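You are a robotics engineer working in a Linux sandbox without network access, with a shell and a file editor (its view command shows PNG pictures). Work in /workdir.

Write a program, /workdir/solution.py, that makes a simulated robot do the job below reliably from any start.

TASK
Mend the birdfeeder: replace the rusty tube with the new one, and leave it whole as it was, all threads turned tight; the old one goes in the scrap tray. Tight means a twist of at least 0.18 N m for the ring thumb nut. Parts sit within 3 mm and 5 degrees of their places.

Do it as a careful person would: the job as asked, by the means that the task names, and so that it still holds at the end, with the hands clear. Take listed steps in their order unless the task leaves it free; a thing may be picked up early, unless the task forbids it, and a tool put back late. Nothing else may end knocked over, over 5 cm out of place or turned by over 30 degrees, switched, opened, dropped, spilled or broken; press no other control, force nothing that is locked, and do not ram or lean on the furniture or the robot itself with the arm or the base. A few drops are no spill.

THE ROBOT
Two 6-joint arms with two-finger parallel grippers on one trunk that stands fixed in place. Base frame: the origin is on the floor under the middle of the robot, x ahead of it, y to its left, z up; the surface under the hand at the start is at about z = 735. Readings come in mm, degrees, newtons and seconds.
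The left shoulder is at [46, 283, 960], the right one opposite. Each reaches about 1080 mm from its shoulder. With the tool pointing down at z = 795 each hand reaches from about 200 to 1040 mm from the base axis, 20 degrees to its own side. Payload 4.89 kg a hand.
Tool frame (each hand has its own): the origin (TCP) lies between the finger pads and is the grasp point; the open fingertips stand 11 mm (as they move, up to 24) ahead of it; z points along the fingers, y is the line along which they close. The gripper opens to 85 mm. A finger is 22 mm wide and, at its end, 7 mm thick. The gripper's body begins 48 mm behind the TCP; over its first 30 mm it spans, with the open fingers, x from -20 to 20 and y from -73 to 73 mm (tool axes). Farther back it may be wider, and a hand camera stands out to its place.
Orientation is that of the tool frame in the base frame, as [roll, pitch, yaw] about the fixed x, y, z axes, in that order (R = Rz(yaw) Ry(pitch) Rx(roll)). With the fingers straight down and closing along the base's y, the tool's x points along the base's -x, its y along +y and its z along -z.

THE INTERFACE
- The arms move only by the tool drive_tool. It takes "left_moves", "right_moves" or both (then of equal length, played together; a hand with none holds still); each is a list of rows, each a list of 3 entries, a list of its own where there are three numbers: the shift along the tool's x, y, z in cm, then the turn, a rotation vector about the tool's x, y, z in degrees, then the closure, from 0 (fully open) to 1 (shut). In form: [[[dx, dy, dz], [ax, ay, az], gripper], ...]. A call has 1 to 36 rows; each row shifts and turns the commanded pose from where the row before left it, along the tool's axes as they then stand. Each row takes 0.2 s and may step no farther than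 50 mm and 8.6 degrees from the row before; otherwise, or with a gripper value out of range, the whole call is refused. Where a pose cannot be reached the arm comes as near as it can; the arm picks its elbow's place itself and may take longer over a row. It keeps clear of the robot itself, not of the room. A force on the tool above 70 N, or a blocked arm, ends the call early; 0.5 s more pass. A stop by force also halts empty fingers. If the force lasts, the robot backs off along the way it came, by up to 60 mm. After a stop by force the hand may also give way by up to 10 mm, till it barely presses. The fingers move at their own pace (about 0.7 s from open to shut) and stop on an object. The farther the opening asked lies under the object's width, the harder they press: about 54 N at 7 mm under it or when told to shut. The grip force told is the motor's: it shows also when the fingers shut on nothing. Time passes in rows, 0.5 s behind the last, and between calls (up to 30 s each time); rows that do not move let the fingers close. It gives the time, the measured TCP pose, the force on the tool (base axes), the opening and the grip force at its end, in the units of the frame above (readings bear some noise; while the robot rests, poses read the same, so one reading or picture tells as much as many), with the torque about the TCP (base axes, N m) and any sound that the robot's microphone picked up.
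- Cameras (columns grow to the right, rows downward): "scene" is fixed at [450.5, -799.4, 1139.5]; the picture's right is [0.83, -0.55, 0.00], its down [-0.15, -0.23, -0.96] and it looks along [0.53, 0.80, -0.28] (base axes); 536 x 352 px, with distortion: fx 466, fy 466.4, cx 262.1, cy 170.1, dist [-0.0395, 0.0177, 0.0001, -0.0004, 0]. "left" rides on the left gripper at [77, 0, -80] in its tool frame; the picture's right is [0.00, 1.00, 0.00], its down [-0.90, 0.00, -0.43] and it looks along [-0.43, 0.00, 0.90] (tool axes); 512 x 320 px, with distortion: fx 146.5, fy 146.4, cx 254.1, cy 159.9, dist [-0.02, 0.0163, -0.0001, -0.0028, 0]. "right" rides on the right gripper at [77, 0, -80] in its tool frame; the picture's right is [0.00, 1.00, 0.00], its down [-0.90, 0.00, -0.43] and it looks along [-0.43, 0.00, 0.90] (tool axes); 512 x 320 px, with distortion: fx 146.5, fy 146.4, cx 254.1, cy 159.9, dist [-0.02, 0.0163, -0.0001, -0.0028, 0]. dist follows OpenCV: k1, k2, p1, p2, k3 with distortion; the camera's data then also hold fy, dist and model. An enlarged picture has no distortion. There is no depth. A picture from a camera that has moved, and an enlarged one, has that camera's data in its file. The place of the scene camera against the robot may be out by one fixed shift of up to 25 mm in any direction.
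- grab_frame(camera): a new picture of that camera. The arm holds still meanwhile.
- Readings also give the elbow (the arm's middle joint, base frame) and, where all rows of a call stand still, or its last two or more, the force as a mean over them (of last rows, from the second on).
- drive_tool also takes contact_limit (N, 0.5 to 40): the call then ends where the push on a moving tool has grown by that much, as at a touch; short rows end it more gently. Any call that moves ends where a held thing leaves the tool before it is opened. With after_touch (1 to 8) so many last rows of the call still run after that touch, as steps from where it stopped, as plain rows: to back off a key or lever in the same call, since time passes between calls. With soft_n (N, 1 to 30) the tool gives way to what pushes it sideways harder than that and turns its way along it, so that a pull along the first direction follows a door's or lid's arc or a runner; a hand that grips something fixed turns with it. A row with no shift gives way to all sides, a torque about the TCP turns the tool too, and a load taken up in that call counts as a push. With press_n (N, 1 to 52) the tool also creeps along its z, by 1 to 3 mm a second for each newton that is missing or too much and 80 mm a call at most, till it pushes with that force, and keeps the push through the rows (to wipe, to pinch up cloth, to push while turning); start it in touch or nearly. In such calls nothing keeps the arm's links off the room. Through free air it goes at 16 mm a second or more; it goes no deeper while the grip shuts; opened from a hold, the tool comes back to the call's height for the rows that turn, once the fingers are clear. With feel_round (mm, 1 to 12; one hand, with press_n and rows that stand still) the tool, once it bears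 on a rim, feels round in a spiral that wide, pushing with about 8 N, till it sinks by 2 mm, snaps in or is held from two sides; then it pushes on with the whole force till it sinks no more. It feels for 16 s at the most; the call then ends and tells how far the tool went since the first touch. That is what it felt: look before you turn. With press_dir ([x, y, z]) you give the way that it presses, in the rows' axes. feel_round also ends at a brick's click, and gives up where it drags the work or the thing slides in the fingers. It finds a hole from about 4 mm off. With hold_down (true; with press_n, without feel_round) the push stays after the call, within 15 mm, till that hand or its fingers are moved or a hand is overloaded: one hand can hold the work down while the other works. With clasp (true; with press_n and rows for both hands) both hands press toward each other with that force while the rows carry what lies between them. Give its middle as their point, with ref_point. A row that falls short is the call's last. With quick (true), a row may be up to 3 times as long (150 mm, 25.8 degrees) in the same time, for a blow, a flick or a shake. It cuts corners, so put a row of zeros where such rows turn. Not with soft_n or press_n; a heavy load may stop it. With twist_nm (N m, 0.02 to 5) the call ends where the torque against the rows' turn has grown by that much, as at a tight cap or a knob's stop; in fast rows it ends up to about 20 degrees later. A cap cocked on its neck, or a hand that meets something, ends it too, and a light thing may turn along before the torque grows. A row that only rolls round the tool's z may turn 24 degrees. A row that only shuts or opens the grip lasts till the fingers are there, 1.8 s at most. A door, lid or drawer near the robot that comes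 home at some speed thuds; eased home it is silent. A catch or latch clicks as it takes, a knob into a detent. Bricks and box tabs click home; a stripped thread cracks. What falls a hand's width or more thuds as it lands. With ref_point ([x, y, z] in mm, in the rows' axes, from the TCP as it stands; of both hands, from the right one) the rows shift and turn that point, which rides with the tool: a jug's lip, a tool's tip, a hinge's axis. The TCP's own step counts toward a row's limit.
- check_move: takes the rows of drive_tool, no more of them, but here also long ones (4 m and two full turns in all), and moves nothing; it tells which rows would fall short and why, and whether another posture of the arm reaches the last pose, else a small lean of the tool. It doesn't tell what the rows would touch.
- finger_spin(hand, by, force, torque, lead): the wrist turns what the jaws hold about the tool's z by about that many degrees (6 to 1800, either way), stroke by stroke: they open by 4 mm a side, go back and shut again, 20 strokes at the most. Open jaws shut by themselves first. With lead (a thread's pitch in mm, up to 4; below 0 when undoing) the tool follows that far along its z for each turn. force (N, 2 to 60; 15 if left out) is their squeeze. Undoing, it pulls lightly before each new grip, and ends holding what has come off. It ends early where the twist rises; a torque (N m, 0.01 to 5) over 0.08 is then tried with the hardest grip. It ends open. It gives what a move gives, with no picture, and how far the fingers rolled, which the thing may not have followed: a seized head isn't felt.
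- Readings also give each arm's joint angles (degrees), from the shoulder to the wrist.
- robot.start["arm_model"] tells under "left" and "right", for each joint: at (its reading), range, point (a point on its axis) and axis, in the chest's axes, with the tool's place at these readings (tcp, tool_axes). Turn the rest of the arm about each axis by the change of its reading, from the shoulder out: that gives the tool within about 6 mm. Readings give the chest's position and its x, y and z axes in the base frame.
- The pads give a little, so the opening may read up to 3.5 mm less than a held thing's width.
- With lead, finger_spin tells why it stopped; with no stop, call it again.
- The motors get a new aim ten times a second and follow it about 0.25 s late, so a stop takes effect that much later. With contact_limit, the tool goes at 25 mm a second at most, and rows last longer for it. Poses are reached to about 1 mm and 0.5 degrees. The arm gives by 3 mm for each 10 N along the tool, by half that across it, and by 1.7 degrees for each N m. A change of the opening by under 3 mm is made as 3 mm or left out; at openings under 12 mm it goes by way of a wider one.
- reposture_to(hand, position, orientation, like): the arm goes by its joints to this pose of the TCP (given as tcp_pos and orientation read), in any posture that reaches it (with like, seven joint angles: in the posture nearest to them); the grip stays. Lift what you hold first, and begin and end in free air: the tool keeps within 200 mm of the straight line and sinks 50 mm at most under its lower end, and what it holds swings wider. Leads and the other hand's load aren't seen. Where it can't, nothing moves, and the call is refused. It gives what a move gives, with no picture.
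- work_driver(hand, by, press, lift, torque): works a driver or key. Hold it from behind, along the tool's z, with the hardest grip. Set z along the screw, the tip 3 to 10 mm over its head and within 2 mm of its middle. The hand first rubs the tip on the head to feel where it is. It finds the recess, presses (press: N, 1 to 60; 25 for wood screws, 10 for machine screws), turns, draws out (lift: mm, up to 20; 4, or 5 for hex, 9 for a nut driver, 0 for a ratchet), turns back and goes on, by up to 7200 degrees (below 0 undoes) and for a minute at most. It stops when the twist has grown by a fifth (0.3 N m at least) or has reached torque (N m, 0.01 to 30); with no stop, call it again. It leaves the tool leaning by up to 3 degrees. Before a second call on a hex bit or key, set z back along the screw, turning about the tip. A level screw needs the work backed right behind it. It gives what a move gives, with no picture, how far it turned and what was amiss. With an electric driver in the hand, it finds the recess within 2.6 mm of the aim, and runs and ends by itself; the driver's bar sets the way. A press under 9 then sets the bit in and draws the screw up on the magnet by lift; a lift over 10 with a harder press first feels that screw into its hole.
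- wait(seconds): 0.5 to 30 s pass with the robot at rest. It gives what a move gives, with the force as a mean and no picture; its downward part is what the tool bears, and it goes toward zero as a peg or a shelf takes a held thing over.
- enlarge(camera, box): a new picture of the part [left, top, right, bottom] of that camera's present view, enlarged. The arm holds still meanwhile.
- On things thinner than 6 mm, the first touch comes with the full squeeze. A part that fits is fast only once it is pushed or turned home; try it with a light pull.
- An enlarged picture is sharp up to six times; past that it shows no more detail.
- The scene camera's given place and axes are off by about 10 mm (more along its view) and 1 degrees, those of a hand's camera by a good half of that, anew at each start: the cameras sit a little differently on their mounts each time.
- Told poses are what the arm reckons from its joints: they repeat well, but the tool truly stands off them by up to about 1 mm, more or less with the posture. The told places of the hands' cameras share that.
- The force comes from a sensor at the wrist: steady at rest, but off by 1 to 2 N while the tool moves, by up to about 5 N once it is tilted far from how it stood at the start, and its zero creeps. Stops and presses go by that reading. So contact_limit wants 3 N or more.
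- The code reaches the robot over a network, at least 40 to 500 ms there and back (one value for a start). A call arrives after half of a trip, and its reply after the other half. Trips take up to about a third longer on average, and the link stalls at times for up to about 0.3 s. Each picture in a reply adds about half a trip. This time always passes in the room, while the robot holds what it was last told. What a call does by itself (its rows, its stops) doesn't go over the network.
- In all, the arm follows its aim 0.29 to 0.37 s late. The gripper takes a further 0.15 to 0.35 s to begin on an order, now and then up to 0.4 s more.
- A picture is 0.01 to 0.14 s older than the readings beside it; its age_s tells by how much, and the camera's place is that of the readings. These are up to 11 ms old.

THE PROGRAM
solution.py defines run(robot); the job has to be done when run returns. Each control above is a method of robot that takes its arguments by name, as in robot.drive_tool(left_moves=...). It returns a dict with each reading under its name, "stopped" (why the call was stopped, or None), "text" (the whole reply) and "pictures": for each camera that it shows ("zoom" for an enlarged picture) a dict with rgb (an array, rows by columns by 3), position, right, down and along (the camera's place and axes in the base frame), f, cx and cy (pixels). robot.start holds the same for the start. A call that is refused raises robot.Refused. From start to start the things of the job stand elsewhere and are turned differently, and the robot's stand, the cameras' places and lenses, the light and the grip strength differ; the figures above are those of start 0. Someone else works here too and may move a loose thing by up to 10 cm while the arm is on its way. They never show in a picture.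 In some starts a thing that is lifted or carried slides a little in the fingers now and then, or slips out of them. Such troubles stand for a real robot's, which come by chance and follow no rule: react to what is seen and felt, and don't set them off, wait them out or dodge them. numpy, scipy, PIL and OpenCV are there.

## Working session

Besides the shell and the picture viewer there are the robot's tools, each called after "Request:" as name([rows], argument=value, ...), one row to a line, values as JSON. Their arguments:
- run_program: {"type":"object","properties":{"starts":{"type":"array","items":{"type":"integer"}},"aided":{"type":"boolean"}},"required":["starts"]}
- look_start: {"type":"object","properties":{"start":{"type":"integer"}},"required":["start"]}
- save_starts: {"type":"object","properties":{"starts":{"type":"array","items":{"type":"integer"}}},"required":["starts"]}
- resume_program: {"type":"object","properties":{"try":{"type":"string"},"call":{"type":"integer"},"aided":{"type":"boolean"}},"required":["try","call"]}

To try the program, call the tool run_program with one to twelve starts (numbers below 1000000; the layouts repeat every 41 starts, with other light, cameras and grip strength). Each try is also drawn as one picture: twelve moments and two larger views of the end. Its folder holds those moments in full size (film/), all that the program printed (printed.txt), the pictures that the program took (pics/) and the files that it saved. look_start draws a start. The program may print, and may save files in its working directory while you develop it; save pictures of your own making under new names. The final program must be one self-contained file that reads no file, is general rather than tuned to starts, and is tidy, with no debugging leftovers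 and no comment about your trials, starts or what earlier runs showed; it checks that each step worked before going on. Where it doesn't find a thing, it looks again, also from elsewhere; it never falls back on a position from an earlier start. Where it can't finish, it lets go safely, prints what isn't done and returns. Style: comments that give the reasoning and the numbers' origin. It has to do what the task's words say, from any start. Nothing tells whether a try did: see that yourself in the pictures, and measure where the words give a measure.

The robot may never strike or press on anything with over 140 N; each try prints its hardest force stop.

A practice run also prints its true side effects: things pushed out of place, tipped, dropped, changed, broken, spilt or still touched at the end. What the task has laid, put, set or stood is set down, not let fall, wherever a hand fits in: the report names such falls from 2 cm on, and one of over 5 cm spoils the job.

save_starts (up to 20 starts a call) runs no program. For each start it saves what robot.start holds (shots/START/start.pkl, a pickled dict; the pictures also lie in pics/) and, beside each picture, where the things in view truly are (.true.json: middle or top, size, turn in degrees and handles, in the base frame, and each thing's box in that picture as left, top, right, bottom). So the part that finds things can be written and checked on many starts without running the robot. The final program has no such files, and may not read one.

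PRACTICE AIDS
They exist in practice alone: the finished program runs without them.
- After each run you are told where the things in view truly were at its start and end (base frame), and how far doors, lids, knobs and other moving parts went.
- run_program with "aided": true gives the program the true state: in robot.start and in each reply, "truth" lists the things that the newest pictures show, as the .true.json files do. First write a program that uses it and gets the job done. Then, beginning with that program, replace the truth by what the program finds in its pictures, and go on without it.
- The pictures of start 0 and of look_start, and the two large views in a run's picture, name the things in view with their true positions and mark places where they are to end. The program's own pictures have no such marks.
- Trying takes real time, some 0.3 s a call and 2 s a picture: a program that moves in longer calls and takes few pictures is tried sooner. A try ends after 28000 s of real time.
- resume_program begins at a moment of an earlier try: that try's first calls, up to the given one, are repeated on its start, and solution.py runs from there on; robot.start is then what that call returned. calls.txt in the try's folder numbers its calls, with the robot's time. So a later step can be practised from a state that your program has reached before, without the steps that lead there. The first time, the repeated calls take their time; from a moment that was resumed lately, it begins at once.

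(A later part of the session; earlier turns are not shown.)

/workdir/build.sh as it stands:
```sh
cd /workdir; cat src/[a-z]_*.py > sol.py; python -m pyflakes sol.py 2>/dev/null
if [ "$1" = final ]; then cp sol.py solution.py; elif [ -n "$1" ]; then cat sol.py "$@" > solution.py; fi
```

```bash
cd /workdir; sed -n 1,400p src/d_job.py
```

```text
# --------------------------------------------------------------------------- the job

DOWN = np.diag([-1.0, 1.0, -1.0])   # the tool's axes when it points down a part's axis
# Middles of overlapping pictures that cover the table, those in front of the robot first.
SWEEP = [on_table(p) for p in ((520, 200), (780, 200), (780, -200), (520, -200), (780, 0),
                               (780, 420), (520, 420), (1000, 200), (1000, -200), (650, -420))]
HIGH = 310.0    # at this height the fingers clear the tallest thing, the 265 mm leaflet
SLANT = 22      # lean for looking at a tube; from straight above its hoops hide each other
SURE = 0.65     # share of an outline on edges that makes a fit sure; wrong shapes get under half
TIGHT = 0.28    # the twist of 0.18 that is asked for, and half as much again to be sure


@dataclass
class Grasp:
    arm: Arm
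    part: Pose      # where the part is (a reversible one perhaps counted from its other end)
    tool: Pose
    width: float
    opening: float
    final: bool     # whether the part can go to its goal in this grip


def grips(thing, pose):
    """Ways to take a thing, as (cost, part pose, tool pose, width, fit for the rod)."""
    ends = [pose]
    if thing.reversible:
        ends.append(pose.turned(turn(180 * pose.R[:, 0]), pose(thing.middle)))
    floor = pose(thing.points)[:, 2].min()
    for end in ends:
        up = end.R.T @ Z
        level = math.degrees(math.atan2(up[1], up[0])) + np.arange(0, 360, 15)
        ways = [(abs(lean - thing.leans[0]) / 20, lean, yaw, thing.grip, thing.width, True)
                for lean in thing.leans for yaw in ((0, 180) if thing is NUT else level)]
        if thing.side_grip:
            # To set the part down upright the tool may lean 35 degrees with the camera under
            # it or 55 with the camera over it; up to 20 more are left for the part to settle.
            leans, height = (-75, -65, -55, -40, 0, 20, 35, 45, 55), thing.side_grip
            if end.tilt > 125:  # upside down, it takes two grips with a rest on its edge between
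                leans, height = (-145, -135, 125, 135), thing.height / 2
            ways += [(max(0, lean - 35, -lean - 55) / 10, lean, yaw, height, 2 * thing.radius, False)
                     for lean in leans for yaw in level]
        for cost, lean, yaw, height, width, fit_for_rod in ways:
            axes = end.R @ turn(yaw * Z) @ turn(-lean * Y) @ DOWN
            if abs(axes[2, 1]) > 0.4 or axes[2, 2] > -0.5:
                continue
            bite = thing.bite if fit_for_rod else max(thing.bite, 8)
            tool = Pose(end(height * Z) - (fingertip(width) - bite) * axes[:, 2], axes)
            tips = tool(hand_corners(width, width + 10)[[0, 6]])[..., 2].min()
            lift = max(0, floor + 1.8 - tips)  # keep the fingertips off what the part lies on
            if lift < 7:
                yield (cost + 3 * abs(axes[2, 1]) + lift / 10, end, tool.shifted(lift * Z), width,
                       fit_for_rod)


class Job:
    def __init__(self, robot):
        self.arms = [Arm(robot, "left"), Arm(robot, "right")]
        self.busy = None                        # the arm that is out over the table
        self.where = {}                         # poses of the things that are not in a hand
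        self.stacked = [OLD_TUBE, *WHOLE[1:]]   # what sits on the rod, from the bottom up
        self.tight = False                      # whether the nut has been tightened anew
        self.free = np.zeros(GRID.shape[:2], bool)  # cells seen to be bare table
        self.balked = []                        # tool poses at which the fingers met something

    # ---- what is where

    def obstacles(self, but=None):
        return np.concatenate([pose(DISH_SURFACE if thing is DISH else thing.points[::2])
                               for thing, pose in self.where.items() if thing is not but]
                              + [self.arms[0].base[None]])

    def alike(self, thing):
        """Pieces of the other known things that have much the same colour."""
        colours = {"gold": ("gold", "rust"), "rust": ("orange",)}.get(thing.colour, (thing.colour,))
        known = dict(self.where)
        known.update({arm.load.thing: arm.carried for arm in self.arms if arm.load})
        return [piece for other, pose in known.items()
                if other is not thing and other.colour in colours for piece in other.at(pose)]

    def seat_of(self, thing):
        return Pose(self.where[DISH].p + Z * thing.seat)

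    def off_rod(self, pose):
        return norm((pose.p - self.where[DISH].p)[:2])

    def strays(self):
        """Parts that lie loose in the dish or on its rim."""
        return [thing for thing in (OLD_TUBE, *WHOLE)
                if thing in self.where and thing not in self.stacked
                and self.off_rod(self.where[thing].shifted(self.where[thing].R @ thing.middle))
                < DISH.radius]

    # ---- getting about

    def use(self, arm):
        if self.busy not in (None, arm):
            self.retire()
        self.busy = arm

    def retire(self):
        if self.busy:
            self.travel(self.busy, self.busy.home)
        self.busy = None

    def aloft(self, arm, tool):
        """The pose, raised till hand and load are 11 mm over the rod, or over the nut on it."""
        top = NUT.seat + NUT.height if NUT in self.stacked else ROD_TOP
        return tool.shifted(Z * max(0, TABLE + top + 11 - arm.lowest(tool)))

    def rise(self, arm):
        above = self.aloft(arm, arm.aim)
        if above.p[2] - arm.aim.p[2] > 2:
            arm.move(above, 15 if arm.load else 35)

    def travel(self, arm, target):
        """Go straight up, then across at a safe height to the target or a place over it."""
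        self.use(arm)
        self.rise(arm)
        target = arm.within_reach(self.aloft(arm, target))
        arm.glide([self.aloft(arm, pose) for pose in arm.path(target)])

    def arm_for(self, point):
        return max(self.arms, key=lambda arm: arm.reach(arm.facing(point + 200 * Z, -Z))
                   + 60 * (arm is self.busy))

    def hover(self, arm, point, height, lean=0, side=0, roll=0):
        """Point the tool at a place from a height over it, leaning outward more if reach asks
        it. Returns whether there is such a pose."""
        outward, sideways = arm.plane(point, -Z)
        for lean in range(lean, 56, 3):
            z = turn(side * outward) @ turn(-lean * sideways) @ -Z
            tool = arm.facing(point + height * z / z[2], z, roll)
            if arm.reach(tool) > 15 and not arm.cramped(tool):
                self.travel(arm, tool)
                return True
        return False

    # ---- finding things

    def survey(self):
        """Map the bare table, and find the feeder and the tray."""
        for arm in self.arms:
            arm.move(arm.home)
            self.map_table(arm.look(on_table(arm.home.p), math.inf))
        found = {}
        for count, place in enumerate(SWEEP):
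            if count >= 4 and len(found) == 2:
                break
            view = self.scan(place)
            for thing in (FEEDER, TRAY) if view else ():
                for point in sightings(view, thing, [], False):
                    pose, match = fit([view], shifted_guesses(thing, Pose(point), 20), [])
                    # The cameras are not calibrated yet, so half a match will do.
                    if match > found.get(thing, (None, SURE / 2))[1]:
                        found[thing] = pose, match
        if len(found) < 2:
            raise Trouble("the feeder or the scrap tray is nowhere to be seen")
        self.where[TRAY] = found[TRAY][0]
        self.set_dish(found[FEEDER][0])

    def map_table(self, view):
        """Note the bare table in a view. A wall may stand where it ends, so the forearms (40 mm
        in radius) stay 60 mm inside its width."""
        self.free |= sample(view.masks["table"], view.project(GRID)) > 0.5
        width = GRID[0, self.free.sum(0) * CELL > 80, 1]
        for arm in self.arms:
            arm.room = np.max(width * arm.outer - 60, initial=arm.room)

    def scan(self, place):
        """A wide picture of a place, taken from over everything on the table."""
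        arm = self.arm_for(place)
        if not self.hover(arm, place, HIGH):
            return None
        view = arm.look(place, 200)
        self.map_table(view)
        return view

    def set_dish(self, pose):
        shift = pose.p - self.where.get(DISH, pose).p
        self.where[DISH] = pose
        for thing in self.stacked:
            self.where[thing] = (self.where[thing].shifted(shift) if thing in self.where
                                 else self.seat_of(thing))

    def calibrate(self, arm):
        """Find how the camera really sits on the hand (it may be out by several mm), from the
        rims of dish and roof seen with the wrist rolled and leant in different ways."""
        views, outlines = [], []
        for lean, roll in ((38, 0), (22, 85), (10, 150), (10, -150), (22, -85), (22, 0)):
            middle = self.where[DISH].p + 60 * Z
            if self.hover(arm, middle, 185, lean, roll=roll):
                view = arm.look(middle, 125)
                guess = Guess(FEEDER, self.where[DISH], (9, 9, 9, 0, 0, 0))
                _, x = fit_area([view], [guess], [])
                views.append(view)
                outlines.append(Outline(view, FEEDER.at(guess(x)), view.masks["green"],
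                                        view.masks["table"], 6))
        spread = np.array([5, 5, 8, 0.6, 0.6, 0.6, 20, 20])  # of the mount, as stated; of the dish

        def feeder(x):
            for view in views:
                view.remount(x[:6])
            return self.where[DISH].shifted([*x[6:], 0])

        def misfit(x):
            pieces = FEEDER.at(feeder(x))
            return np.concatenate([outline.misfit(pieces) for outline in outlines] + [x / spread])

        x = np.zeros(8)
        for loss in ("soft_l1", "cauchy", "cauchy"):
            x = least_squares(misfit, x, loss=loss, x_scale=spread).x
            pieces = FEEDER.at(feeder(x))
            outlines = [Outline(view, pieces, view.masks["green"], view.masks["table"], 4)
                        for view in views]
        # A good fit has some 90 edge points a picture, a fifth of a pixel off.
        if (abs(misfit(x)) < 1).sum() < 300:
            return False
        arm.mount = x[:6]
        self.set_dish(feeder(x))
        return True

    def see_dish(self, arm):
        """Measure where the dish, and so the rod, stands now; it is not fixed to the table."""
        for radius, spread in ((110, 4), (200, 40)):
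            view = arm.look(self.where[DISH].p + 60 * Z, radius)
            pose, match = fit([view], shifted_guesses(DISH, self.where[DISH], spread),
                              self.alike(DISH))
            if match > SURE / 2:  # the roof may hide half of the rim
                self.set_dish(pose)
                return view
        raise Setback("the dish is not seen where it stood")

    def see(self, arm, thing, spread):
        """Measure a loose thing anew near its last place. Returns whether it is there. A close
        look only confirms an earlier one and shows every flaw, so less is asked of it."""
        pose = self.where[thing]
        view = arm.look(pose(thing.middle), 1.2 * thing.size + 2 * spread)
        pose, match = fit([view], shifted_guesses(thing, pose, spread), self.alike(thing))
        if match > self.needed(thing, pose) * (0.7 if spread < 10 else 1):
            self.where[thing] = pose
            return True
        return False

    def needed(self, thing, pose):
        """The match to ask of a fit: less where dish or tray hide the thing or have its colour."""
        crowded = any(norm((pose.p - self.where[other].p)[:2]) < other.radius + thing.size
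                      for other in (DISH, TRAY) if other is not thing)
        return SURE * (0.5 if crowded and thing not in self.stacked else 0.8 if thing.mesh else 1)

    def find(self, thing, near):
        """Search the table for a thing, beginning near a place."""
        self.forget(thing)
        rod = self.where[DISH].p
        # The hand stops a third of a second after a slip, by then up to 80 mm farther on.
        if norm((near - rod)[:2]) < 100 and self.examine(thing, rod, on_rod=True):
            return
        flanks = [rod + (60, 170, 0), rod + (60, -170, 0)]  # these show what the feeder hides
        ground = DISH.at(self.where[DISH]) + TRAY.at(self.where[TRAY])
        for place in [on_table(near)] + sorted(SWEEP + flanks, key=lambda p: norm(p - near)):
            view = self.scan(place)
            if view and any(self.examine(thing, point) for point in
                            sightings(view, thing, self.alike(thing), view.cover(ground) > 0)):
                return
        raise Trouble(f"the {thing.name} is nowhere to be seen")

    def examine(self, thing, point, on_rod=False):
        """Look at a place from four sides and work out how the thing lies there, if it does."""
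        arm, views, alike = self.arm_for(point), [], self.alike(thing)
        in_dish = self.off_rod(Pose(point)) < DISH.radius
        floor = on_table(point, thing.seat if on_rod else DISH_FLOOR * in_dish)
        middle = floor + thing.middle
        for lean, side in ((SLANT if thing.mesh else 5, 0), (18, 25), (35, 0), (18, -25)):
            if self.hover(arm, middle, TABLE + HIGH - middle[2], lean, side):
                views.append(arm.look(middle, 1.3 * thing.size + 35))
        if not views:
            return False
        pose, match = fit(views, shifted_guesses(thing, Pose(floor), 10), alike)
        seated = on_rod and match > 1.2 * self.needed(thing, pose) and self.off_rod(pose) < 3
        # Unless it clearly stands upright, it may lie flat, and failing that, lean on something.
        if match < 0.85 and not on_rod:
            pose, match = better((pose, match), fit(views, fallen_guesses(thing, floor), alike))
        if match < 0.85 and not seated:
            guess = Guess(thing, pose, (6, 6, 20 if on_rod else 6, 15, 15, 25 * (thing is NUT)),
                          pose.R)
            pose, match = better((pose, match), fit(views, [guess], alike))
        if match < self.needed(thing, pose) or pose(thing.points)[:, 2].min() < TABLE - 5:
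            return False
        self.where[thing] = pose
        if seated:
            self.stacked.append(thing)
        return True

    def see_load(self, arm):
        """Measure how the part sits in the fingers: it can slide along and turn in the pads."""
        load, tool = arm.load, arm.pose
        thing, alike = load.thing, self.alike(arm.load.thing)
        view = arm.look(arm.carried(thing.middle), 1.2 * thing.size + 10)
        slid = fit([view], [Guess(thing, arm.carried, (4, 0.7, 4, 0, 0, 0), tool.R)], alike)
        turned = fit([view], [Guess(thing, arm.carried, (5, 0.7, 5, 0, 10, 0), tool.R)], alike)
        # A turn that moves the outline by less than 1.5 mm cannot be told from none.
        shows = math.radians(angle(slid[0].z, turned[0].z)) * thing.size > 1.5
        pose, match = better(slid, turned) if shows else slid
        if match > SURE / 2:
            load.pose = tool.inverse() @ pose

    # ---- taking

    def plan_grasp(self, thing, goal):
        """The handiest grasp of either arm, if there is any; best one that serves for the goal."""
        obstacles, best, least = self.obstacles(but=thing), None, math.inf
        ways = sorted(grips(thing, self.where[thing]), key=lambda way: way[0] + 5 * (not way[4]))
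        for arm in self.arms:
            spare = self.reach_for(arm, thing, goal)
            for cost, part, tool, width, fit_for_rod in ways:
                final = fit_for_rod and spare > 0
                cost += 5 * (not final) + np.clip(1 - spare / 60, 0, 1)
                cost += 0.3 * (arm is not self.busy) + 2 * sum(
                    norm(tool.p - other.p) < 20 and abs(tool.R[:, 1] @ other.R[:, 1]) > 0.9
                    for other in self.balked)
                for extra, opening in ((0, roomy(width)), (0.7, width + 10)):  # for tight places
                    if cost + extra < least:
                        total = cost + extra + arm.awkwardness(tool, width, opening, obstacles)
                        if total < least:
                            best, least = Grasp(arm, part, tool, width, opening, final), total
        return best

    @staticmethod
    def reach_for(arm, thing, point):
        """Reach to spare with the part held over the rod's height at a point."""
        z = turn(-thing.leans[0] * arm.plane(point, -Z)[1]) @ -Z
        return arm.reach(arm.facing(on_table(point, ROD_TOP + thing.grip) - 16 * z, z))

    def take(self, thing, grasp):
        """Grip a thing and lift it. It is measured from on high, from just over it and from
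        between the fingers, since it may be moved meanwhile. Returns whether it is held."""
        arm, hold = grasp.arm, grasp.part.inverse() @ grasp.tool
        self.where[thing] = grasp.part
        behind = grasp.tool.inverse()(grasp.part(thing.points))[:, 2].min()
        back = Pose(Z * (behind - fingertip(grasp.opening) - 10))  # fingertips 10 mm short of it
        arm.opening = grasp.opening

        def unmoved(spread, slack):
            before = self.where[thing]
            if thing in self.stacked:
                self.see_dish(arm)
            if (thing is NUT or thing not in self.stacked) and not self.see(arm, thing, spread):
                raise Setback(f"the {thing.name} is not where it was")
            now = self.where[thing]
            return norm(now.p - before.p) < slack and norm(turn_of(now.R @ before.R.T)) < 3 * slack

        self.travel(arm, grasp.tool @ back)
        if not unmoved(15, 8):
            return False
        arm.move(self.where[thing] @ hold @ back)
        if not unmoved(6, 4):
            return False
        arm.settle(self.where[thing] @ hold @ back)
        if arm.probe(arm.path(self.where[thing] @ hold, 5), 6):
            self.balked.append(self.where[thing] @ hold)
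            raise Setback(f"the fingers met something on their way to the {thing.name}")
        if thing not in self.stacked and not unmoved(4, 2.5):
            self.withdraw(arm)
            return False
        if not arm.close(grasp.width):
            arm.open(grasp.opening)
            self.balked.append(arm.pose)
            raise Setback(f"the fingers missed the {thing.name}")
        # Closing centres the part between the pads and lays it flat against them.
        held = arm.pose.inverse() @ self.where[thing]
        held = held.turned(aligning(held.z, unit(held.z * (1, 0, 1))), held(thing.grip * Z))
        self.pick(arm, thing, Pose(held.p * (1, 0, 1), held.R))
        if thing is NUT and self.on_rod(arm):
            self.unscrew(arm)
        self.rise(arm)
        return True

    def pick(self, arm, thing, held):
        arm.load = Load(thing, held, arm.opening)
        self.forget(thing)

    def forget(self, thing):
        self.where.pop(thing, None)
        if thing in self.stacked:
            self.stacked.remove(thing)

    def on_rod(self, arm):
        """Whether the rod is in the load."""
        return self.off_rod(arm.carried) < 6 and arm.carried.p[2] < TABLE + ROD_TOP + 1

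    def withdraw(self, arm):
        """Draw the open fingers back off whatever is between them."""
        if self.aloft(arm, arm.aim).p[2] > arm.aim.p[2]:
            arm.move(arm.aim @ Pose(-45 * Z), 20)

    # ---- setting down

    def plan_release(self, arm, point, tilts=(0,), roll=0.0):
        """The best tool pose that has the load stand on a point, or lean by one of the tilts."""
```

```bash
cd /workdir; sed -n 400,770p src/d_job.py
```

```text
        """The best tool pose that has the load stand on a point, or lean by one of the tilts."""
        load, obstacles = arm.load, self.obstacles()
        choices = []
        for yaw in range(0, 360, 10):
            upright = Pose(point, turn(yaw * Z)) @ load.pose.inverse()
            for tilt in tilts:
                righting = turn_of(aligning(upright.z, -Z))
                tool = upright.turned(turn(tilt * righting / max(norm(righting), 1e-6)), point)
                tool = tool.shifted(Z * (point[2] - arm.lowest(tool)))
                cost = arm.awkwardness(tool, load.width, roomy(load.width), obstacles, roll)
                choices.append((cost + tilt / 10, tool))
        cost, tool = min(choices, key=lambda choice: choice[0])
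        return tool if cost < math.inf else None

    def free_spots(self, thing, arms):
        """Places of bare table with room for a thing and the fingers, the handiest first."""
        free = ~grown(~grown(self.free, 3), 3)
        room = cv2.distanceTransform(free.astype(np.uint8), cv2.DIST_L2, 5) * CELL
        for other, pose in self.where.items():
            away = np.linalg.norm((GRID - pose.p)[..., :2], axis=-1)
            room = np.minimum(room, away - other.radius)
        dish = self.where[DISH].p
        # Near the feeder and on the robot's side of it, with 55 mm to spare where that can be.
        cost = (np.linalg.norm(GRID - dish + 60 * X, axis=-1)
                + 10 * np.maximum(0, thing.size + 55 - room))
        cost[room < thing.size + 15] = np.inf
        for index in np.argsort(cost[::3, ::3], axis=None)[:400]:
            cell = np.unravel_index(index, cost[::3, ::3].shape)
            spot = GRID[::3, ::3][cell]
            tools = [(arm, arm.facing(spot + 200 * Z, -Z)) for arm in arms]
            if cost[::3, ::3][cell] < np.inf and all(arm.reach(tool) > 40 and not arm.cramped(tool)
                                                     for arm, tool in tools):
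                yield spot

    def park(self, arm, for_both=False):
        """Stand the load on free table."""
        thing = arm.load.thing
        for _ in range(4):
            spot = next(self.free_spots(thing, self.arms if for_both else [arm]), None)
            if spot is None:
                break
            if self.set_down(arm, spot):
                return
            self.free &= np.linalg.norm(GRID - spot, axis=-1) > thing.size + 20
        raise Trouble(f"there is no free place for the {thing.name}")

    def set_down(self, arm, point):
        """Lower the load onto a point till it is felt to stand, let go and look at it. Returns
        False, still holding it, if something is in the way."""
        thing = arm.load.thing

        def plan():
            # A part that is upside down in the hand is first set on its edge.
            inverted = angle(arm.load.pose.z, -Z) > 110
            return self.plan_release(arm, point, (90,) if inverted else (0, 10, 20))

        tool = plan()
        if tool is None:
            return False
        self.travel(arm, tool)
        arm.move(tool.shifted(80 * Z))  # over the tallest loose thing, a tube
        self.see_load(arm)
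        tool = plan()
        if tool is None:
            return False
        arm.move(tool.shifted(80 * Z))
        heights = [*np.arange(75, 9, -5.0), *np.arange(8, -12, -2.0)]
        touched = arm.probe([tool.shifted(height * Z) for height in heights])
        if touched and arm.pose.p[2] - tool.p[2] > 7:
            self.see_load(arm)  # the part may only have slid down in the fingers
            if arm.lowest(arm.pose) - point[2] > 7:
                return False
        pose = arm.carried
        if pose.tilt < 45:
            pose = Pose([*pose.p[:2], point[2]], aligning(pose.z, Z) @ pose.R)
        self.where[thing] = pose
        arm.release()
        self.withdraw(arm)
        if not self.see(arm, thing, 6):
            raise Setback(f"the {thing.name} does not stand where it was set down")
        return True

    def scrap(self, arm):
        """Stand the old tube in the middle of the tray."""
        tool = self.plan_release(arm, self.where[TRAY].p + TRAY_FLOOR * Z)
        if tool is not None:
            self.travel(arm, tool)
            if not self.see(arm, TRAY, 10) and not self.see(arm, TRAY, 50):
                raise Trouble("the scrap tray is no longer where it stood")
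            self.set_down(arm, self.where[TRAY].p + TRAY_FLOOR * Z)

    def scrapped(self):
        if OLD_TUBE not in self.where:
            return False
        x, y, z = self.where[TRAY].inverse()(self.where[OLD_TUBE](OLD_TUBE.middle))
        return abs(x) < 40 and abs(y) < 65 and z < 48

    # ---- building up

    def over_rod(self, arm, height):
        """The tool pose, nearest to the present one, that has the load upright on the rod's
        axis with its foot at a height."""
        part = arm.aim @ arm.load.pose
        part = Pose(self.where[DISH].p + height * Z, aligning(part.z, Z) @ part.R)
        return part @ arm.load.pose.inverse()

    def centre(self, arm, height):
        """Bring the load onto the rod's axis. Load and dish are measured by the same camera
        from the same pose, so the arm's own errors drop out."""
        for _ in range(3):
            self.see_dish(arm)
            self.see_load(arm)
            target = self.over_rod(arm, height)
            far = norm(target.p - arm.pose.p) > 5 or angle(target.z, arm.pose.z) > 3
            arm.settle(target)
            if not far:
                break

    def lower(self, arm, start, end, slow):
        """Feel down the rod, slowly near the given heights. Returns the foot's height."""
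        heights = [start]
        while heights[-1] > end:
            near = any(abs(heights[-1] - height) < 8 for height in slow)
            heights.append(heights[-1] - (1.5 if near else 5))
        arm.probe([self.over_rod(arm, height) for height in heights[1:]])
        return arm.carried.p[2] - TABLE

    def put_on(self, arm):
        """Slide the load down the rod to its seat and let go; keep it if it will not go on."""
        thing, start = arm.load.thing, ROD_TOP + 11
        # The nut meets the thread at the rod's tip, with the wrist wound back for its first turn.
        seat, roll = (NUT.seat + THREAD, -100) if thing is NUT else (thing.seat, 0)
        tool = self.plan_release(arm, self.where[DISH].p + start * Z, roll=roll)
        for _ in range(3 * (tool is not None)):
            self.travel(arm, tool)
            self.centre(arm, start)
            if thing is not NEW_TUBE:
                height = self.lower(arm, start, seat - 6, (ROD_TOP, seat))
            else:  # the socket leaves 1 mm of play, so measure again just over it
                height = self.lower(arm, start, seat + 20, ())
                if height < seat + 24:
                    self.centre(arm, seat + 16)
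                    height = self.lower(arm, seat + 16, seat - 6, (seat + 4,))
            if height > seat + 3:
                arm.follow([arm.aim], press_n=8, feel_round=3.5,
                           press_dir=(arm.pose.R.T @ -Z).tolist())
                height = arm.carried.p[2] - TABLE
            if abs(height - seat) < 3 and (thing is not NUT or self.screw_on(arm)):
                self.seat(arm)
                self.withdraw(arm)
                self.check_seat(arm, thing)
                self.tight = thing is NUT
                return

    def seat(self, arm):
        """Let go of the load on the rod."""
        thing, part = arm.load.thing, arm.carried
        self.stacked.append(thing)
        self.where[thing] = Pose([*self.where[DISH].p[:2], part.p[2]], aligning(part.z, Z) @ part.R)
        arm.release()

    def check_seat(self, arm, thing):
        """The picture must show the thing on its seat, within the 3 mm that are asked."""
        self.see_dish(arm)
        seat = self.where[thing] = Pose(self.seat_of(thing).p, self.where[thing].R)
        view = arm.look(seat(thing.middle), 1.2 * thing.size + 15)
        guess = Guess(thing, seat, (0.7, 0.7, 4, 0, 0, 10 * (thing is NUT)))
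        pose, match = fit([view], [guess], self.alike(thing))
        if match < SURE / 2 or norm(pose.p - seat.p) > 3:
            raise Setback(f"the {thing.name} is not seen on its seat")

    # ---- the thread

    def twist(self, arm, by, rate, **options):
        """Turn the held nut clockwise about its own axis, following the thread's lead. Returns
        why the turn was stopped, if it was."""
        # Centred in the hand, the turn is a pure roll, which may go three times as fast.
        centred = norm(arm.load.pose.p[:2]) < 1 and angle(arm.aim.z, -Z) < 1
        legs = math.ceil(abs(by) / 65)
        for _ in range(legs):
            # The nut is never quite centred, and a pull of 7 N drags the dish. So before each
            # leg the hand gives way sideways, as far as that pull bends it (0.3 mm a newton).
            pull = np.multiply(arm.reading("wrist_force"), (1, 1, 0))
            start = arm.aim.shifted(0.3 * pull * (norm(pull) > 2))
            axis, pivot = (start.z, start.p) if centred else (-Z, start(arm.load.pose.p))
            angles = np.linspace(0, by / legs, math.ceil(abs(by) / legs / rate) + 1)
            stopped = arm.follow([start.turned(turn(a * axis), pivot)
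                                  .shifted(axis * PITCH * a / 360) for a in angles], **options)
            if stopped:
                return stopped
        return None

    @staticmethod
    def threaded(arm):
        """Whether the nut resists a light pull."""
        return arm.probe([arm.aim.shifted(height * Z) for height in (1, 2, 3, 4, 5)])

    def regrip(self, arm, roll):
        """Let go of the ring, roll the wrist by half a turn or none, and take it again, centred."""
        self.seat(arm)
        nut = Pose(self.where[NUT].p, aligning(-arm.pose.z, Z) @ arm.pose.R @ DOWN)
        self.where[NUT] = nut  # the pads have laid the ring flat, so they tell its heading
        arm.follow([arm.aim @ Pose(0 * Z, turn(share * roll * Z)) for share in (0.5, 1)])
        view = self.see_dish(arm)
        nut, match = fit([view], [Guess(NUT, self.where[NUT], (0, 0, 2, 0, 0, 0))], [])
        if match < SURE / 2:
            raise Setback("the nut is not seen on the rod")
        tool = Pose(nut(Z * (NUT.grip + fingertip(NUT.width) - NUT.bite)),
                    nut.R @ DOWN @ turn(roll * Z))
        arm.settle(tool)
        if not arm.close(NUT.width):
            arm.open(roomy(NUT.width))
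            raise Setback("the fingers missed the nut's ring")
        self.pick(arm, NUT, arm.within_reach(tool).inverse() @ nut)

    def unscrew(self, arm):
        self.tight = False
        self.twist(arm, -12, 4)  # break it loose gently, so that the dish stays put
        for _ in range(16):      # twice the half turns that the thread is long
            self.twist(arm, -WRIST_LIMIT - arm.roll_of(arm.aim), 23)
            if not self.threaded(arm):
                return
            self.regrip(arm, 180)
        raise Trouble("the nut does not come off")

    def screw_on(self, arm):
        """Run the nut down and tighten it. Returns False, with the nut free again, if its thread
        does not take or binds before the nut is down."""
        for stroke in range(16):
            gap = arm.carried.p[2] - TABLE - NUT.seat
            # A twist stop comes late in fast rows, so the last turn is made slowly.
            snug = self.twist(arm, WRIST_LIMIT - arm.roll_of(arm.aim), 6 if gap < 2.5 else 23,
                              twist_nm=0.1)
            if snug and arm.carried.p[2] - TABLE - NUT.seat > 2.5:
                self.unscrew(arm)
                return False
            if stroke == 0 and not self.threaded(arm):
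                return False
            # The second tightening is the check: a tight nut resists within 5 degrees.
            if snug and self.tighten(arm, 30) and self.tighten(arm, 5):
                return True
            if arm.roll_of(arm.aim) > 30:
                self.regrip(arm, -180)
        raise Trouble("the nut does not come tight")

    def tighten(self, arm, most):
        """Turn slowly, by so many degrees at most. Returns whether the twist reached TIGHT. The
        stop goes by how much the twist grows, so it starts from a new grip, where there is none."""
        self.regrip(arm, -180 * (arm.roll_of(arm.aim) > WRIST_LIMIT - most))
        return "torque" in (self.twist(arm, most, 1, twist_nm=TIGHT) or "")

    # ---- the whole

    def prepare(self):
        self.survey()
        # The arm that is better placed for the feeder comes last, and so stays there.
        for arm in sorted(self.arms, key=lambda arm: self.reach_for(arm, NUT, self.where[DISH].p)):
            # A second try starts from where the first has moved the feeder's place to.
            if not (self.calibrate(arm) or self.calibrate(arm)):
                raise Trouble(f"the {arm.side} camera does not show the feeder clearly")
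        self.find(NEW_TUBE, self.where[DISH].p + 200 * Y)

    def next_part(self):
        """The part that goes on the rod next; None if something has to come off first."""
        count = len(self.stacked)
        return WHOLE[count] if count < len(WHOLE) and self.stacked == WHOLE[:count] else None

    def to_do(self):
        """Things to move, the most pressing first; a later one only if no hand gets at those."""
        if self.strays():  # the parts over them may have to come off to get at them
            return self.strays() + self.stacked[-1:]
        if self.stacked == WHOLE and self.tight:
            return [] if self.scrapped() else [OLD_TUBE]
        if self.next_part() is None:
            return self.stacked[-1:]
        return [self.next_part() if self.scrapped() else OLD_TUBE]

    def bring(self, thing, grasp):
        """Move a thing on: to the tray, onto the rod if its turn has come, or to free table."""
        arm = grasp.arm
        due = thing is self.next_part() and self.scrapped() and self.strays() in ([], [thing])
        if self.take(thing, grasp):
            if grasp.final and thing is OLD_TUBE:
                self.scrap(arm)
            elif grasp.final and due:
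                self.put_on(arm)
            if arm.load:  # after a poor grip, where either arm can take it properly
                self.park(arm, for_both=not grasp.final)

    def goal(self, thing):
        if thing is OLD_TUBE:
            return self.where[TRAY].p
        return self.where[DISH if thing is self.next_part() else thing].p

    def work(self):
        """Move one part at a time till all is as asked. Ten moves do it if nothing goes wrong."""
        for _ in range(60):
            things = self.to_do()
            if not things:
                self.confirm(OLD_TUBE)
                if self.scrapped():
                    return
                continue
            plans = ((thing, self.plan_grasp(thing, self.goal(thing))) for thing in things)
            thing, grasp = next((plan for plan in plans if plan[1]), (things[0], None))
            if grasp is None:
                raise Trouble(f"the {thing.name} lies where no hand gets at it")
            try:
                self.bring(thing, grasp)
            except Setback as setback:
                print(f"Trying again: {setback}.")
                self.recover(grasp.arm, thing)
        raise Trouble("too many moves went wrong")

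    def confirm(self, thing):
        """Look whether a loose thing is where it was left, and if not, find it."""
        middle = self.where[thing](thing.middle)
        arm = self.arm_for(middle)
        if not (self.hover(arm, middle, HIGH, SLANT * thing.mesh) and self.see(arm, thing, 10)):
            self.find(thing, middle)

    def let_go(self, arm):
        """Empty the hand without letting anything fall, and draw it back."""
        if arm.load and self.on_rod(arm):
            self.seat(arm)
        elif arm.load:
            with contextlib.suppress(Setback):
                self.park(arm)
        self.withdraw(arm)

    def recover(self, arm, thing):
        """After a setback, find the thing again, and the loose parts that it may have hit."""
        self.let_go(arm)
        near = self.where[thing].p if thing in self.where else arm.pose(40 * Z)
        self.find(thing, near)
        for other in WHOLE:
            if other is not thing and other not in self.stacked:
                middle = self.where[other](other.middle)
                if min(norm((middle - place)[:2]) for place in (near, self.where[thing].p)) < 120:
                    self.confirm(other)

    def undone(self):
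        steps = [f"put on the {thing.name}" for count, thing in enumerate(WHOLE, 1)
                 if self.stacked[:count] != WHOLE[:count]]
        steps += ["tighten the nut"] * (not self.tight)
        return ["scrap the rusty tube"] * (not self.scrapped()) + steps


def run(robot):
    job = Job(robot)
    try:
        job.prepare()
        job.work()
        print("Done: the feeder is whole with its new tube, and the rusty one is in the tray.")
    except (Trouble, robot.Refused) as trouble:
        print(f"Stopped: {trouble}. Not done: {', '.join(job.undone())}.")
    try:
        if job.busy:
            job.let_go(job.busy)
        job.retire()
    except (Trouble, robot.Refused) as trouble:
        print(f"The hands could not be cleared: {trouble}.")
```

```bash
cd /workdir; cat dev.py; echo ------; cat mkinj.py; echo ------; cat fk.py; echo ------; cat rl.py; echo -----; cat reg.py; echo ----; cat sm.py; echo ----; cat lg.sh; echo ----; cat ed.py; echo; cat ov.py; ls runs
```

```text
# ======================= DEV HOOKS (not in the final file)
import pickle as _pk, sys as _sys, traceback as _tb
_LOG=open('log.txt','w');_T={};_N=[0];_F=[0]
import time as _time
np.set_printoptions(precision=1,suppress=True,linewidth=200)
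def _log(*a): print(*a,file=_LOG,flush=True)
_TN={COLLAR:'brass collar',ROOF:'feeder roof',BEAD:'spacer bead',NUT:'ring thumb nut',OLD_TUBE:'rusty tube',NEW_TUBE:'new tube',DISH:'birdfeeder dish',TRAY:'scrap tray',FEEDER:'birdfeeder dish'}
def _who():
    f=_sys._getframe(2);n=[]
    while f:
        k=f.f_code.co_name
        if k not in('follow','glide','run','_run','w','<module>','<lambda>','bring','_fit','_follow','_look','drive_tool','unmoved','<genexpr>','work') and f.f_globals is globals(): n.append(k)
        f=f.f_back
    return '<'.join(n[:3])
class _Spy:
    def __init__(s,r): s.r=r;s.start=r.start;s.Refused=r.Refused
    def drive_tool(s,**k):
        rep=s.r.drive_tool(**k);h='left' if 'left_moves' in k else 'right';g=lambda n:rep[h+'_'+n]
        heard=[l for l in rep['text'].split('\n') if 'heard' in l or 'felt' in l or 'since' in l]
        _log(f"{rep['time_s']:6.1f} {h[0]} {_who():28s} n{len(k[h+'_moves'])}",np.array(g('tcp_pos')),np.array(g('orientation')),'F',np.array(g('wrist_force')),'Mz',g('moment')[2],'w',g('width'),g('gripper_force'),'j',g('joint angles')[6],(rep['stopped'] or '')[11:100],*heard)
        return rep
    def enlarge(s,**k):
        rep=s.r.enlarge(**k);s.pic=rep['pictures']['zoom']
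        for t in rep.get('truth') or []: _T[t['name']]=t
        return rep
_look0=Arm.look
def _look(self,point,radius):
    v=_look0(self,point,radius);_N[0]+=1;v.n=_N[0]
    _pk.dump(dict(pic=self.robot.pic,tint=self.tint,mount=self.mount,p=self.pose.p,R=self.pose.R,w=self.reading('width'),truth=dict(_T),who=_who(),point=point),open(f'v{v.n:03d}.pkl','wb'))
    return v
Arm.look=_look
def _wrap(f):
    def _fit(views,guess,*a):
        _t0=_time.process_time();pose,m=f(views,guess,*a);_F[0]+=1
        _pk.dump(dict(views=[v.n for v in views],thing=guess[0].thing.name,guesses=[(g.pose.p,g.pose.R,g.spread.sum(0),g.axes) for g in guess],alike=[np.float32(x) for x in a[0]],pose=(pose.p,pose.R),m=m,who=_who(),cpu=_time.process_time()-_t0),open(f'f{_F[0]:03d}.pkl','wb'))
        th=(guess[0] if isinstance(guess,list) else guess).thing;t=_T.get(_TN[th]);e=''
        if t:
            c=pose(th.middle)-t['centre']
            e=f"err {c[:2] if th in(DISH,FEEDER,TRAY) else c} true tilt {t['tilt']} yaw {t['yaw']}"
        _log(f"         FIT v{views[0].n}+{len(views)-1} {_who()} {th.name} {pose.p} tilt {pose.tilt:.1f} yaw {math.degrees(math.atan2(pose.R[1,0],pose.R[0,0])):.0f} match {m:.2f}",e,f"#{_F[0]}")
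        return pose,m
    return _fit
fit=_wrap(fit)
_print=print
def print(*a,**k):
    if k: return _print(*a,**k)
    _log('PRINT',*a);_print(*a)
_run0=run
def run(robot):
    try: _run0(_Spy(robot))
    except Exception: _tb.print_exc(file=_LOG);_tb.print_exc(limit=-3)
------
# usage: mkinj.py start:THING:phase:mm ...   drop THING once it is mm from where that carry began (negative: from its end)
import sys,pickle
T={}
for a in sys.argv[1:]:
    s,th,ph,mm=a.split(':');st=pickle.load(open(f'shots/{s}/start.pkl','rb'))
    T.setdefault(tuple(round(x) for x in (*st['left_tcp_pos'],*st['right_tcp_pos'])),[]).append((th,ph,float(mm)))
open('inj.py','w').write(f'''
_INJ={T!r}
_follow0=Arm.follow;_todo=[]
def _follow(self,poses,**o):
    who=_who()
    for c in list(_todo):
        if self.load and self.load.thing is globals()[c[0]] and who.startswith('travel<'+c[1]) and len(poses)>1:
            _todo.remove(c);a,b=self.aim,poses[-1];L=norm(b.p-a.p);want=min(max((c[2] if c[2]>=0 else L+c[2])/L,.01),1)*len(poses)
            k=int(want);part=poses[:k]
            if k<len(poses):
                q=part[-1] if part else a;part.append(Pose(q.p+(want-k)*(poses[k].p-q.p),poses[k].R))
            _follow0(self,part);_log('PRINT INJECT',c,self.pose.p)
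            name=self.load.thing.name;self.release();raise Setback(f"the {{name}} slipped from the fingers")
    return _follow0(self,poses,**o)
Arm.follow=_follow
_run1=run
def run(robot):
    key=np.array([*robot.start['left_tcp_pos'],*robot.start['right_tcp_pos']])
    for k,v in _INJ.items():
        if abs(key-k).max()<1.2: _todo.extend(v)
    _run1(robot)
''')
print(len(T))
------
from rl import *
class Stub:
    start=pickle.load(open('shots/0/start.pkl','rb'))
    class Refused(Exception): pass
def mkjob(F=(750,0),stacked=(),parts={}):
    j=Job(Stub());j.stacked=list(stacked);j.where[TRAY]=Pose([F[0]+25,F[1]-290,TABLE]);j.set_dish(Pose([*F,TABLE]));j.where.update(parts)
    for a in j.arms: a.room=500
    j.free[:]=(GRID[...,0]>F[0]-345)&(GRID[...,0]<F[0]+120)&(abs(GRID[...,1]-F[1])<600)
    return j
------
import pickle,glob,sys,numpy as np,cv2
from sol import *
from pm import mosaic
np.set_printoptions(precision=1,suppress=True,linewidth=170)
def lv(run,n,mount=None):
    d=pickle.load(open(f'runs/{run}/v{n:03d}.pkl','rb'))
    return View(d['pic'],d['tint'],d['mount'] if mount is None else mount,Pose(d['p'],d['R']),d['w']),d
def draw(v,th,pose,size=None):
    im=v.rgb.astype(np.uint8).copy()
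    for P in th.at(pose): cv2.polylines(im,[cv2.convexHull((v.project(P)*16).astype(np.int32))],True,(0,255,255),1,cv2.LINE_AA,4)
    if size: im=cv2.getRectSubPix(im,(size,size),tuple(v.project(pose(th.middle))))
    return im[::-1,::-1]
TN={COLLAR:'brass collar',ROOF:'feeder roof',BEAD:'spacer bead',NUT:'ring thumb nut',OLD_TUBE:'rusty tube',NEW_TUBE:'new tube',DISH:'birdfeeder dish',TRAY:'scrap tray'}
def tpose(d,th):
    t=d['truth'][TN[th]];return Pose([*t['centre'][:2],t['foot_top_z'][0]],turn(Z*(t['yaw']+90*(th is TRAY))))
def looks(pat,who):
    for f in sorted(glob.glob(f'runs/{pat}/log.txt')):
        seen=set()
        for l in open(f):
            m=re.match(r'\s*FIT v(\d+)\+0 (\S+) (.*?) \[',l)
            if m and re.search(who,m[2]+' '+m[3]) and m[1] not in seen:
                seen.add(m[1]);yield f.split('/')[1],int(m[1])
import re
PAL=dict(table=(120,60,140),green=(0,160,0),gold=(255,200,0),cream=(255,255,255),rust=(130,50,0),orange=(255,90,0),silver=(90,200,255))
def masks(v,th=None,pose=None):
    im=np.zeros(v.rgb.shape,np.uint8)
    for k in ('table','silver','cream','green','orange','rust','gold'): im[v.masks[k]]=PAL[k]
    if th:
        own,back=v.evidence(th,pose.p)
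        im[own&~v.masks[th.colour]]//=2;im[own&~v.masks[th.colour]]+=np.array([0,90,0],np.uint8)
        for P in th.at(pose): cv2.polylines(im,[cv2.convexHull((v.project(P)*16).astype(np.int32))],True,(255,0,0),1,cv2.LINE_AA,4)
    return im[::-1,::-1]
-----
# usage: reg.py runpattern regex  -> replays upright `see` fits from a perturbed true pose
from rl import *
from multiprocessing import Pool
TH={t.name:t for t in (COLLAR,ROOF,BEAD,NUT,OLD_TUBE,NEW_TUBE,DISH,TRAY)}
def items(pat,who):
    for f in sorted(glob.glob(f'runs/{pat}/log.txt')):
        seen=set()
        for l in open(f):
            m=re.match(r'\s*FIT v(\d+)\+(\d) (\S+) (.*?) \[(.*?)\] tilt (\S+) yaw (\S+) match (\S+)',l)
            if m and re.search(who,m[3]+' '+m[4]) and m[1] not in seen:
                seen.add(m[1]);yield f.split('/')[1],int(m[1]),int(m[2]),m[4],np.array(m[5].split(),float),float(m[6]),float(m[7]),float(m[8])
def alike_of(d,th):
    cols={"gold": ("gold", "rust"), "rust": ("orange",)}.get(th.colour,(th.colour,))
    return [P for o in TN if o is not th and o.colour in cols and TN[o] in d['truth'] for P in o.at(tpose(d,o))]
def one(it):
    run,n,k,th,p,tilt,yaw,m0=it
    th=TH[th]
    if tilt>5: return None
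    vs=[lv(run,n+i) for i in range(k+1)];d=vs[-1][1];t=tpose(d,th)
    g=Pose(p+[2,-1.5,0],turn(yaw*Z))
    q,m=fit([v for v,_ in vs],shifted_guesses(th,g,6),alike_of(d,th))
    return run.split('start')[1],n,m0,m,norm((p-t.p)[:2]),norm((q.p-t.p)[:2])
if __name__=='__main__':
  for who in sys.argv[2:]:
    R=[r for r in Pool(2).map(one,list(items(sys.argv[1],who))) if r]
    a=np.array([r[2:] for r in R]);np.set_printoptions(precision=2)
    print(who,len(R),'match old',np.percentile(a[:,0],[0,10,50]),'new',np.percentile(a[:,1],[0,10,50]),'err old',np.percentile(a[:,2],[50,90,100]),'new',np.percentile(a[:,3],[50,90,100]))
    print('  worst',[(r[0],r[1],round(r[3],2)) for r in sorted(R,key=lambda r:r[3])[:5]])
----
import sys,glob,re,numpy as np,collections
M=collections.defaultdict(list)
for d in sorted(glob.glob(f'runs/{sys.argv[1]}_start*'),key=lambda d:int(d.split('start')[1])):
    try: L=open(d+'/log.txt').read().split('\n')
    except FileNotFoundError: print(d,'no log');continue
    F=0;ev=[];t=0;tg=[]
    for l in L:
        m=re.match(r'\s*([\d.]+) ([lr]) (\S+)\s+n\d+ \[(.*?)\] \[(.*?)\] F \[(.*?)\] Mz (\S+) w (\S+) (\S+) j (\S+) ?(.*)',l)
        if m:
            t=float(m[1]);f=np.linalg.norm([float(x) for x in m[6].split()]);F=max(F,f)
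            if f>15: ev.append(f'{t:.0f} F{f:.0f} {m[3]}')
            if m[3].startswith('put_on'): ev.append(f'{t:.0f} FEEL {m[11][:90]}')
            if 'heard' in m[11]: ev.append(f"{t:.0f} {m[11][m[11].index('heard'):][:30]}")
            if 'blocked' in m[11]: ev.append(f'{t:.0f} BLOCKED')
            if m[3].startswith('twist<tighten'): tg.append(m[10]+('' if 'torque' in m[11] else '!'))
        elif l.startswith('PRINT') and 'Done:' not in l: ev.append(f'{t:.0f} '+l[6:].replace('Trying again: ','')[:110])
        elif 'Traceback' in l: ev.append('CRASH')
        m=re.match(r'\s*FIT v\S+ (\w+)\S* (.*?) \[.*match (\S+)( err \[(.*?)\])?',l)
        if m and m[1] not in('examine','survey'):
            e=np.linalg.norm([float(x) for x in m[5].split()][:2]) if m[5] else np.nan
            M[m[1],m[2]].append((float(m[3]),e,d.split('start')[1],t))
    print(d.split('_')[1],f'{t:.0f}s','DONE' if any('Done:' in l for l in L) else 'FAIL',f'Fmax {F:.0f}','tight',*tg,'examines',sum('FIT' in l and 'examine' in l for l in L),'|',' ; '.join(ev))
if len(sys.argv)>2:
    for k,v in sorted(M.items()):
        a=np.array([x[:2] for x in v]);i=a[:,0].argmin();j=np.nan_to_num(a[:,1]).argmax()
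        print(f'{k[0]:10s} {k[1][-6:]:6s} n{len(v):3d} match p5 {np.percentile(a[:,0],5):.2f} min {a[i,0]:.2f} (s{v[i][2]} {v[i][3]:.0f}) err med {np.nanmedian(a[:,1]):.1f} max {a[j,1]:.1f} (s{v[j][2]} {v[j][3]:.0f})')
----
# usage: lg.sh run from to
awk -v a=$2 -v b=$3 '{ if ($1+0>0) t=$1+0; if (t>=a && t<=b) print }' runs/$1/log.txt | sed -E 's/ +/ /g; s/\(left hand\)|\(right hand\)//; s/the force on the tool changed.*/TOUCH/; s/true tilt/tt/; s/ring thumb nut/nut/; s/spacer bead/bead/; s/brass collar/collar/; s/\[ /[/g' | cut -c1-190
----
def sub(f,a,b,n=1):
    s=open(f).read(); assert s.count(a)>=1,(f,a); assert n==0 or s.count(a)==n,(f,a,s.count(a)); open(f,'w').write(s.replace(a,b))
def between(f,a,b,new):
    s=open(f).read(); i=s.index(a); j=s.index(b,i) if b else len(s); open(f,'w').write(s[:i]+new+s[j:])
A,B,C,D=['/workdir/src/'+n for n in('a_head.py','b_vision.py','c_arm.py','d_job.py')]

# usage: ov.py THING size run:n ...  overlay of fit + edge points, and masks
from reg import *
th=globals()[sys.argv[1]];S=int(sys.argv[2]);ims=[]
for a in sys.argv[3:]:
    run,n=a.split(':');run=run if '_' in run else '015_start'+run;n=int(n)
    v,d=lv(run,n);p=tpose(d,th)
    p,m=fit([v],shifted_guesses(th,p,6),alike_of(d,th))
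    o=Outline(v,th.at(p),*v.evidence(th,p.p),3)
    s=v.scale(p(th.middle));sz=int(s*th.size*2.6);k=S/sz
    im=cv2.resize(v.rgb.astype(np.uint8),None,fx=k,fy=k,interpolation=cv2.INTER_CUBIC)
    im=(255*(im/255.)**0.7).astype(np.uint8)
    mk=cv2.resize(np.ascontiguousarray(masks(v,th,p)[::-1,::-1]),None,fx=k,fy=k,interpolation=cv2.INTER_NEAREST)
    for P in th.at(p): cv2.polylines(im,[cv2.convexHull((((v.project(P)+.5)*k-.5)*16).astype(np.int32))],True,(0,255,255),1,cv2.LINE_AA,4)
    for q in o.edge: cv2.circle(im,tuple((((q+.5)*k-.5)*16).astype(int).tolist()),24,(255,0,0) if th not in(TRAY,OLD_TUBE) else (255,255,255),-1,cv2.LINE_AA,4)
    c=tuple(k*v.project(p(th.middle)))
    ims.append((f'{a} {m:.2f} vis {o.visible}/{o.samples} found {len(o.edge)}',cv2.getRectSubPix(im,(S,S),c)[::-1,::-1]))
    ims.append(('',cv2.getRectSubPix(mk,(S,S),c)[::-1,::-1]))
mosaic(ims[::2]+ims[1::2],'v/a.png',len(ims)//2,1)
002_start1
004_start3
005_start3
006_start3
007_start3
008_start3
009_start3
010_start3
011_start0
011_start1
011_start11
011_start17
011_start22
011_start37
012_start10
012_start12
012_start13
012_start14
012_start15
012_start2
012_start4
012_start5
012_start6
012_start7
012_start8
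012_start9
013_start0
013_start1
013_start2
014_start2
015_start0
015_start1
015_start10
015_start11
015_start12
015_start17
015_start25
015_start3
015_start31
015_start37
015_start5
015_start8
016_start0
016_start13
016_start17
016_start2
016_start31
016_start37
016_start4
016_start5
016_start6
016_start7
016_start8
016_start9
```

```bash
cd /workdir; export OMP_NUM_THREADS=1; sh build.sh; for b in 011 012 015 016; do for d in runs/${b}_start*; do grep -h "PRINT" $d/log.txt 2>/dev/null | grep -v Done | grep -v "missed the roof" | sed "s|^|$(basename $d) |; s/PRINT //; s/Trying again: //" | cut -c1-120; done; done; grep -h "FIT.*examine" runs/016_start{2,4,5,6,7,13}/log.txt | awk '{print $2}' | uniq | wc -l
```

```text
015_start1 the brass collar does not stand where it was set down.
015_start10 the brass collar does not stand where it was set down.
015_start11 the brass collar does not stand where it was set down.
015_start12 the new tube slipped from the fingers.
015_start17 Stopped: the rusty tube is nowhere to be seen. Not done: scrap the rusty tube.
015_start31 the brass collar does not stand where it was set down.
015_start31 the brass collar is not where it was.
015_start31 the brass collar is not where it was.
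015_start31 the brass collar is not where it was.
015_start31 the brass collar is not where it was.
015_start31 the brass collar is not where it was.
015_start31 the brass collar is not where it was.
015_start31 the brass collar is not where it was.
015_start31 the brass collar is not where it was.
015_start31 the brass collar is not where it was.
015_start31 the brass collar is not where it was.
015_start37 the brass collar slipped from the fingers.
015_start37 Stopped: the brass collar lies where no hand gets at it. Not done: put on the brass collar, put on the roof,
015_start5 the ring thumb nut slipped from the fingers.
015_start5 the brass collar does not stand where it was set down.
015_start5 the ring thumb nut slipped from the fingers.
015_start5 the ring thumb nut is not where it was.
015_start5 the ring thumb nut is not where it was.
015_start5 the ring thumb nut is not where it was.
015_start5 the ring thumb nut is not where it was.
015_start8 the brass collar does not stand where it was set down.
016_start13 the roof slipped from the fingers.
016_start13 Stopped: the roof is nowhere to be seen. Not done: scrap the rusty tube, put on the new tube, put on the bra
016_start2 INJECT ('ROOF', 'set_down', 25.0) [834.3 120.8 932.7]
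016_start2 the roof slipped from the fingers.
016_start2 Stopped: too many moves went wrong. Not done: put on the roof, put on the spacer bead, put on the ring thumb 
016_start37 the roof slipped from the fingers.
016_start4 INJECT ('BEAD', 'set_down', 30.0) [724.2 114.2 918.4]
016_start4 the spacer bead slipped from the fingers.
016_start4 INJECT ('OLD_TUBE', 'scrap', 140.0) [755.8 -38.2 957.5]
016_start4 the rusty tube slipped from the fingers.
016_start5 the ring thumb nut slipped from the fingers.
016_start5 Stopped: the ring thumb nut lies where no hand gets at it. Not done: put on the ring thumb nut, tighten the n
016_start6 INJECT ('ROOF', 'put_on', -110.0) [748.7  95.6 933.9]
016_start6 the roof slipped from the fingers.
016_start6 INJECT ('NUT', 'put_on', -25.0) [774.9  -6.5 937.6]
016_start6 the ring thumb nut slipped from the fingers.
016_start7 INJECT ('COLLAR', 'put_on', -45.0) [772.2  15.1 920.7]
016_start7 the brass collar slipped from the fingers.
016_start7 Stopped: the brass collar lies where no hand gets at it. Not done: put on the new tube, put on the brass coll
016_start8 the spacer bead is not where it was.
016_start9 INJECT ('NEW_TUBE', 'put_on', -40.0) [784.6 -14.  957.4]
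016_start9 the new tube slipped from the fingers.
016_start9 INJECT ('BEAD', 'put_on', -15.0) [784.7 -55.8 919.1]
016_start9 the spacer bead slipped from the fingers.
016_start9 Stopped: the left arm was stopped: stopped in row 10 (left hand): the force on the tool passed its limit at 9
71
```

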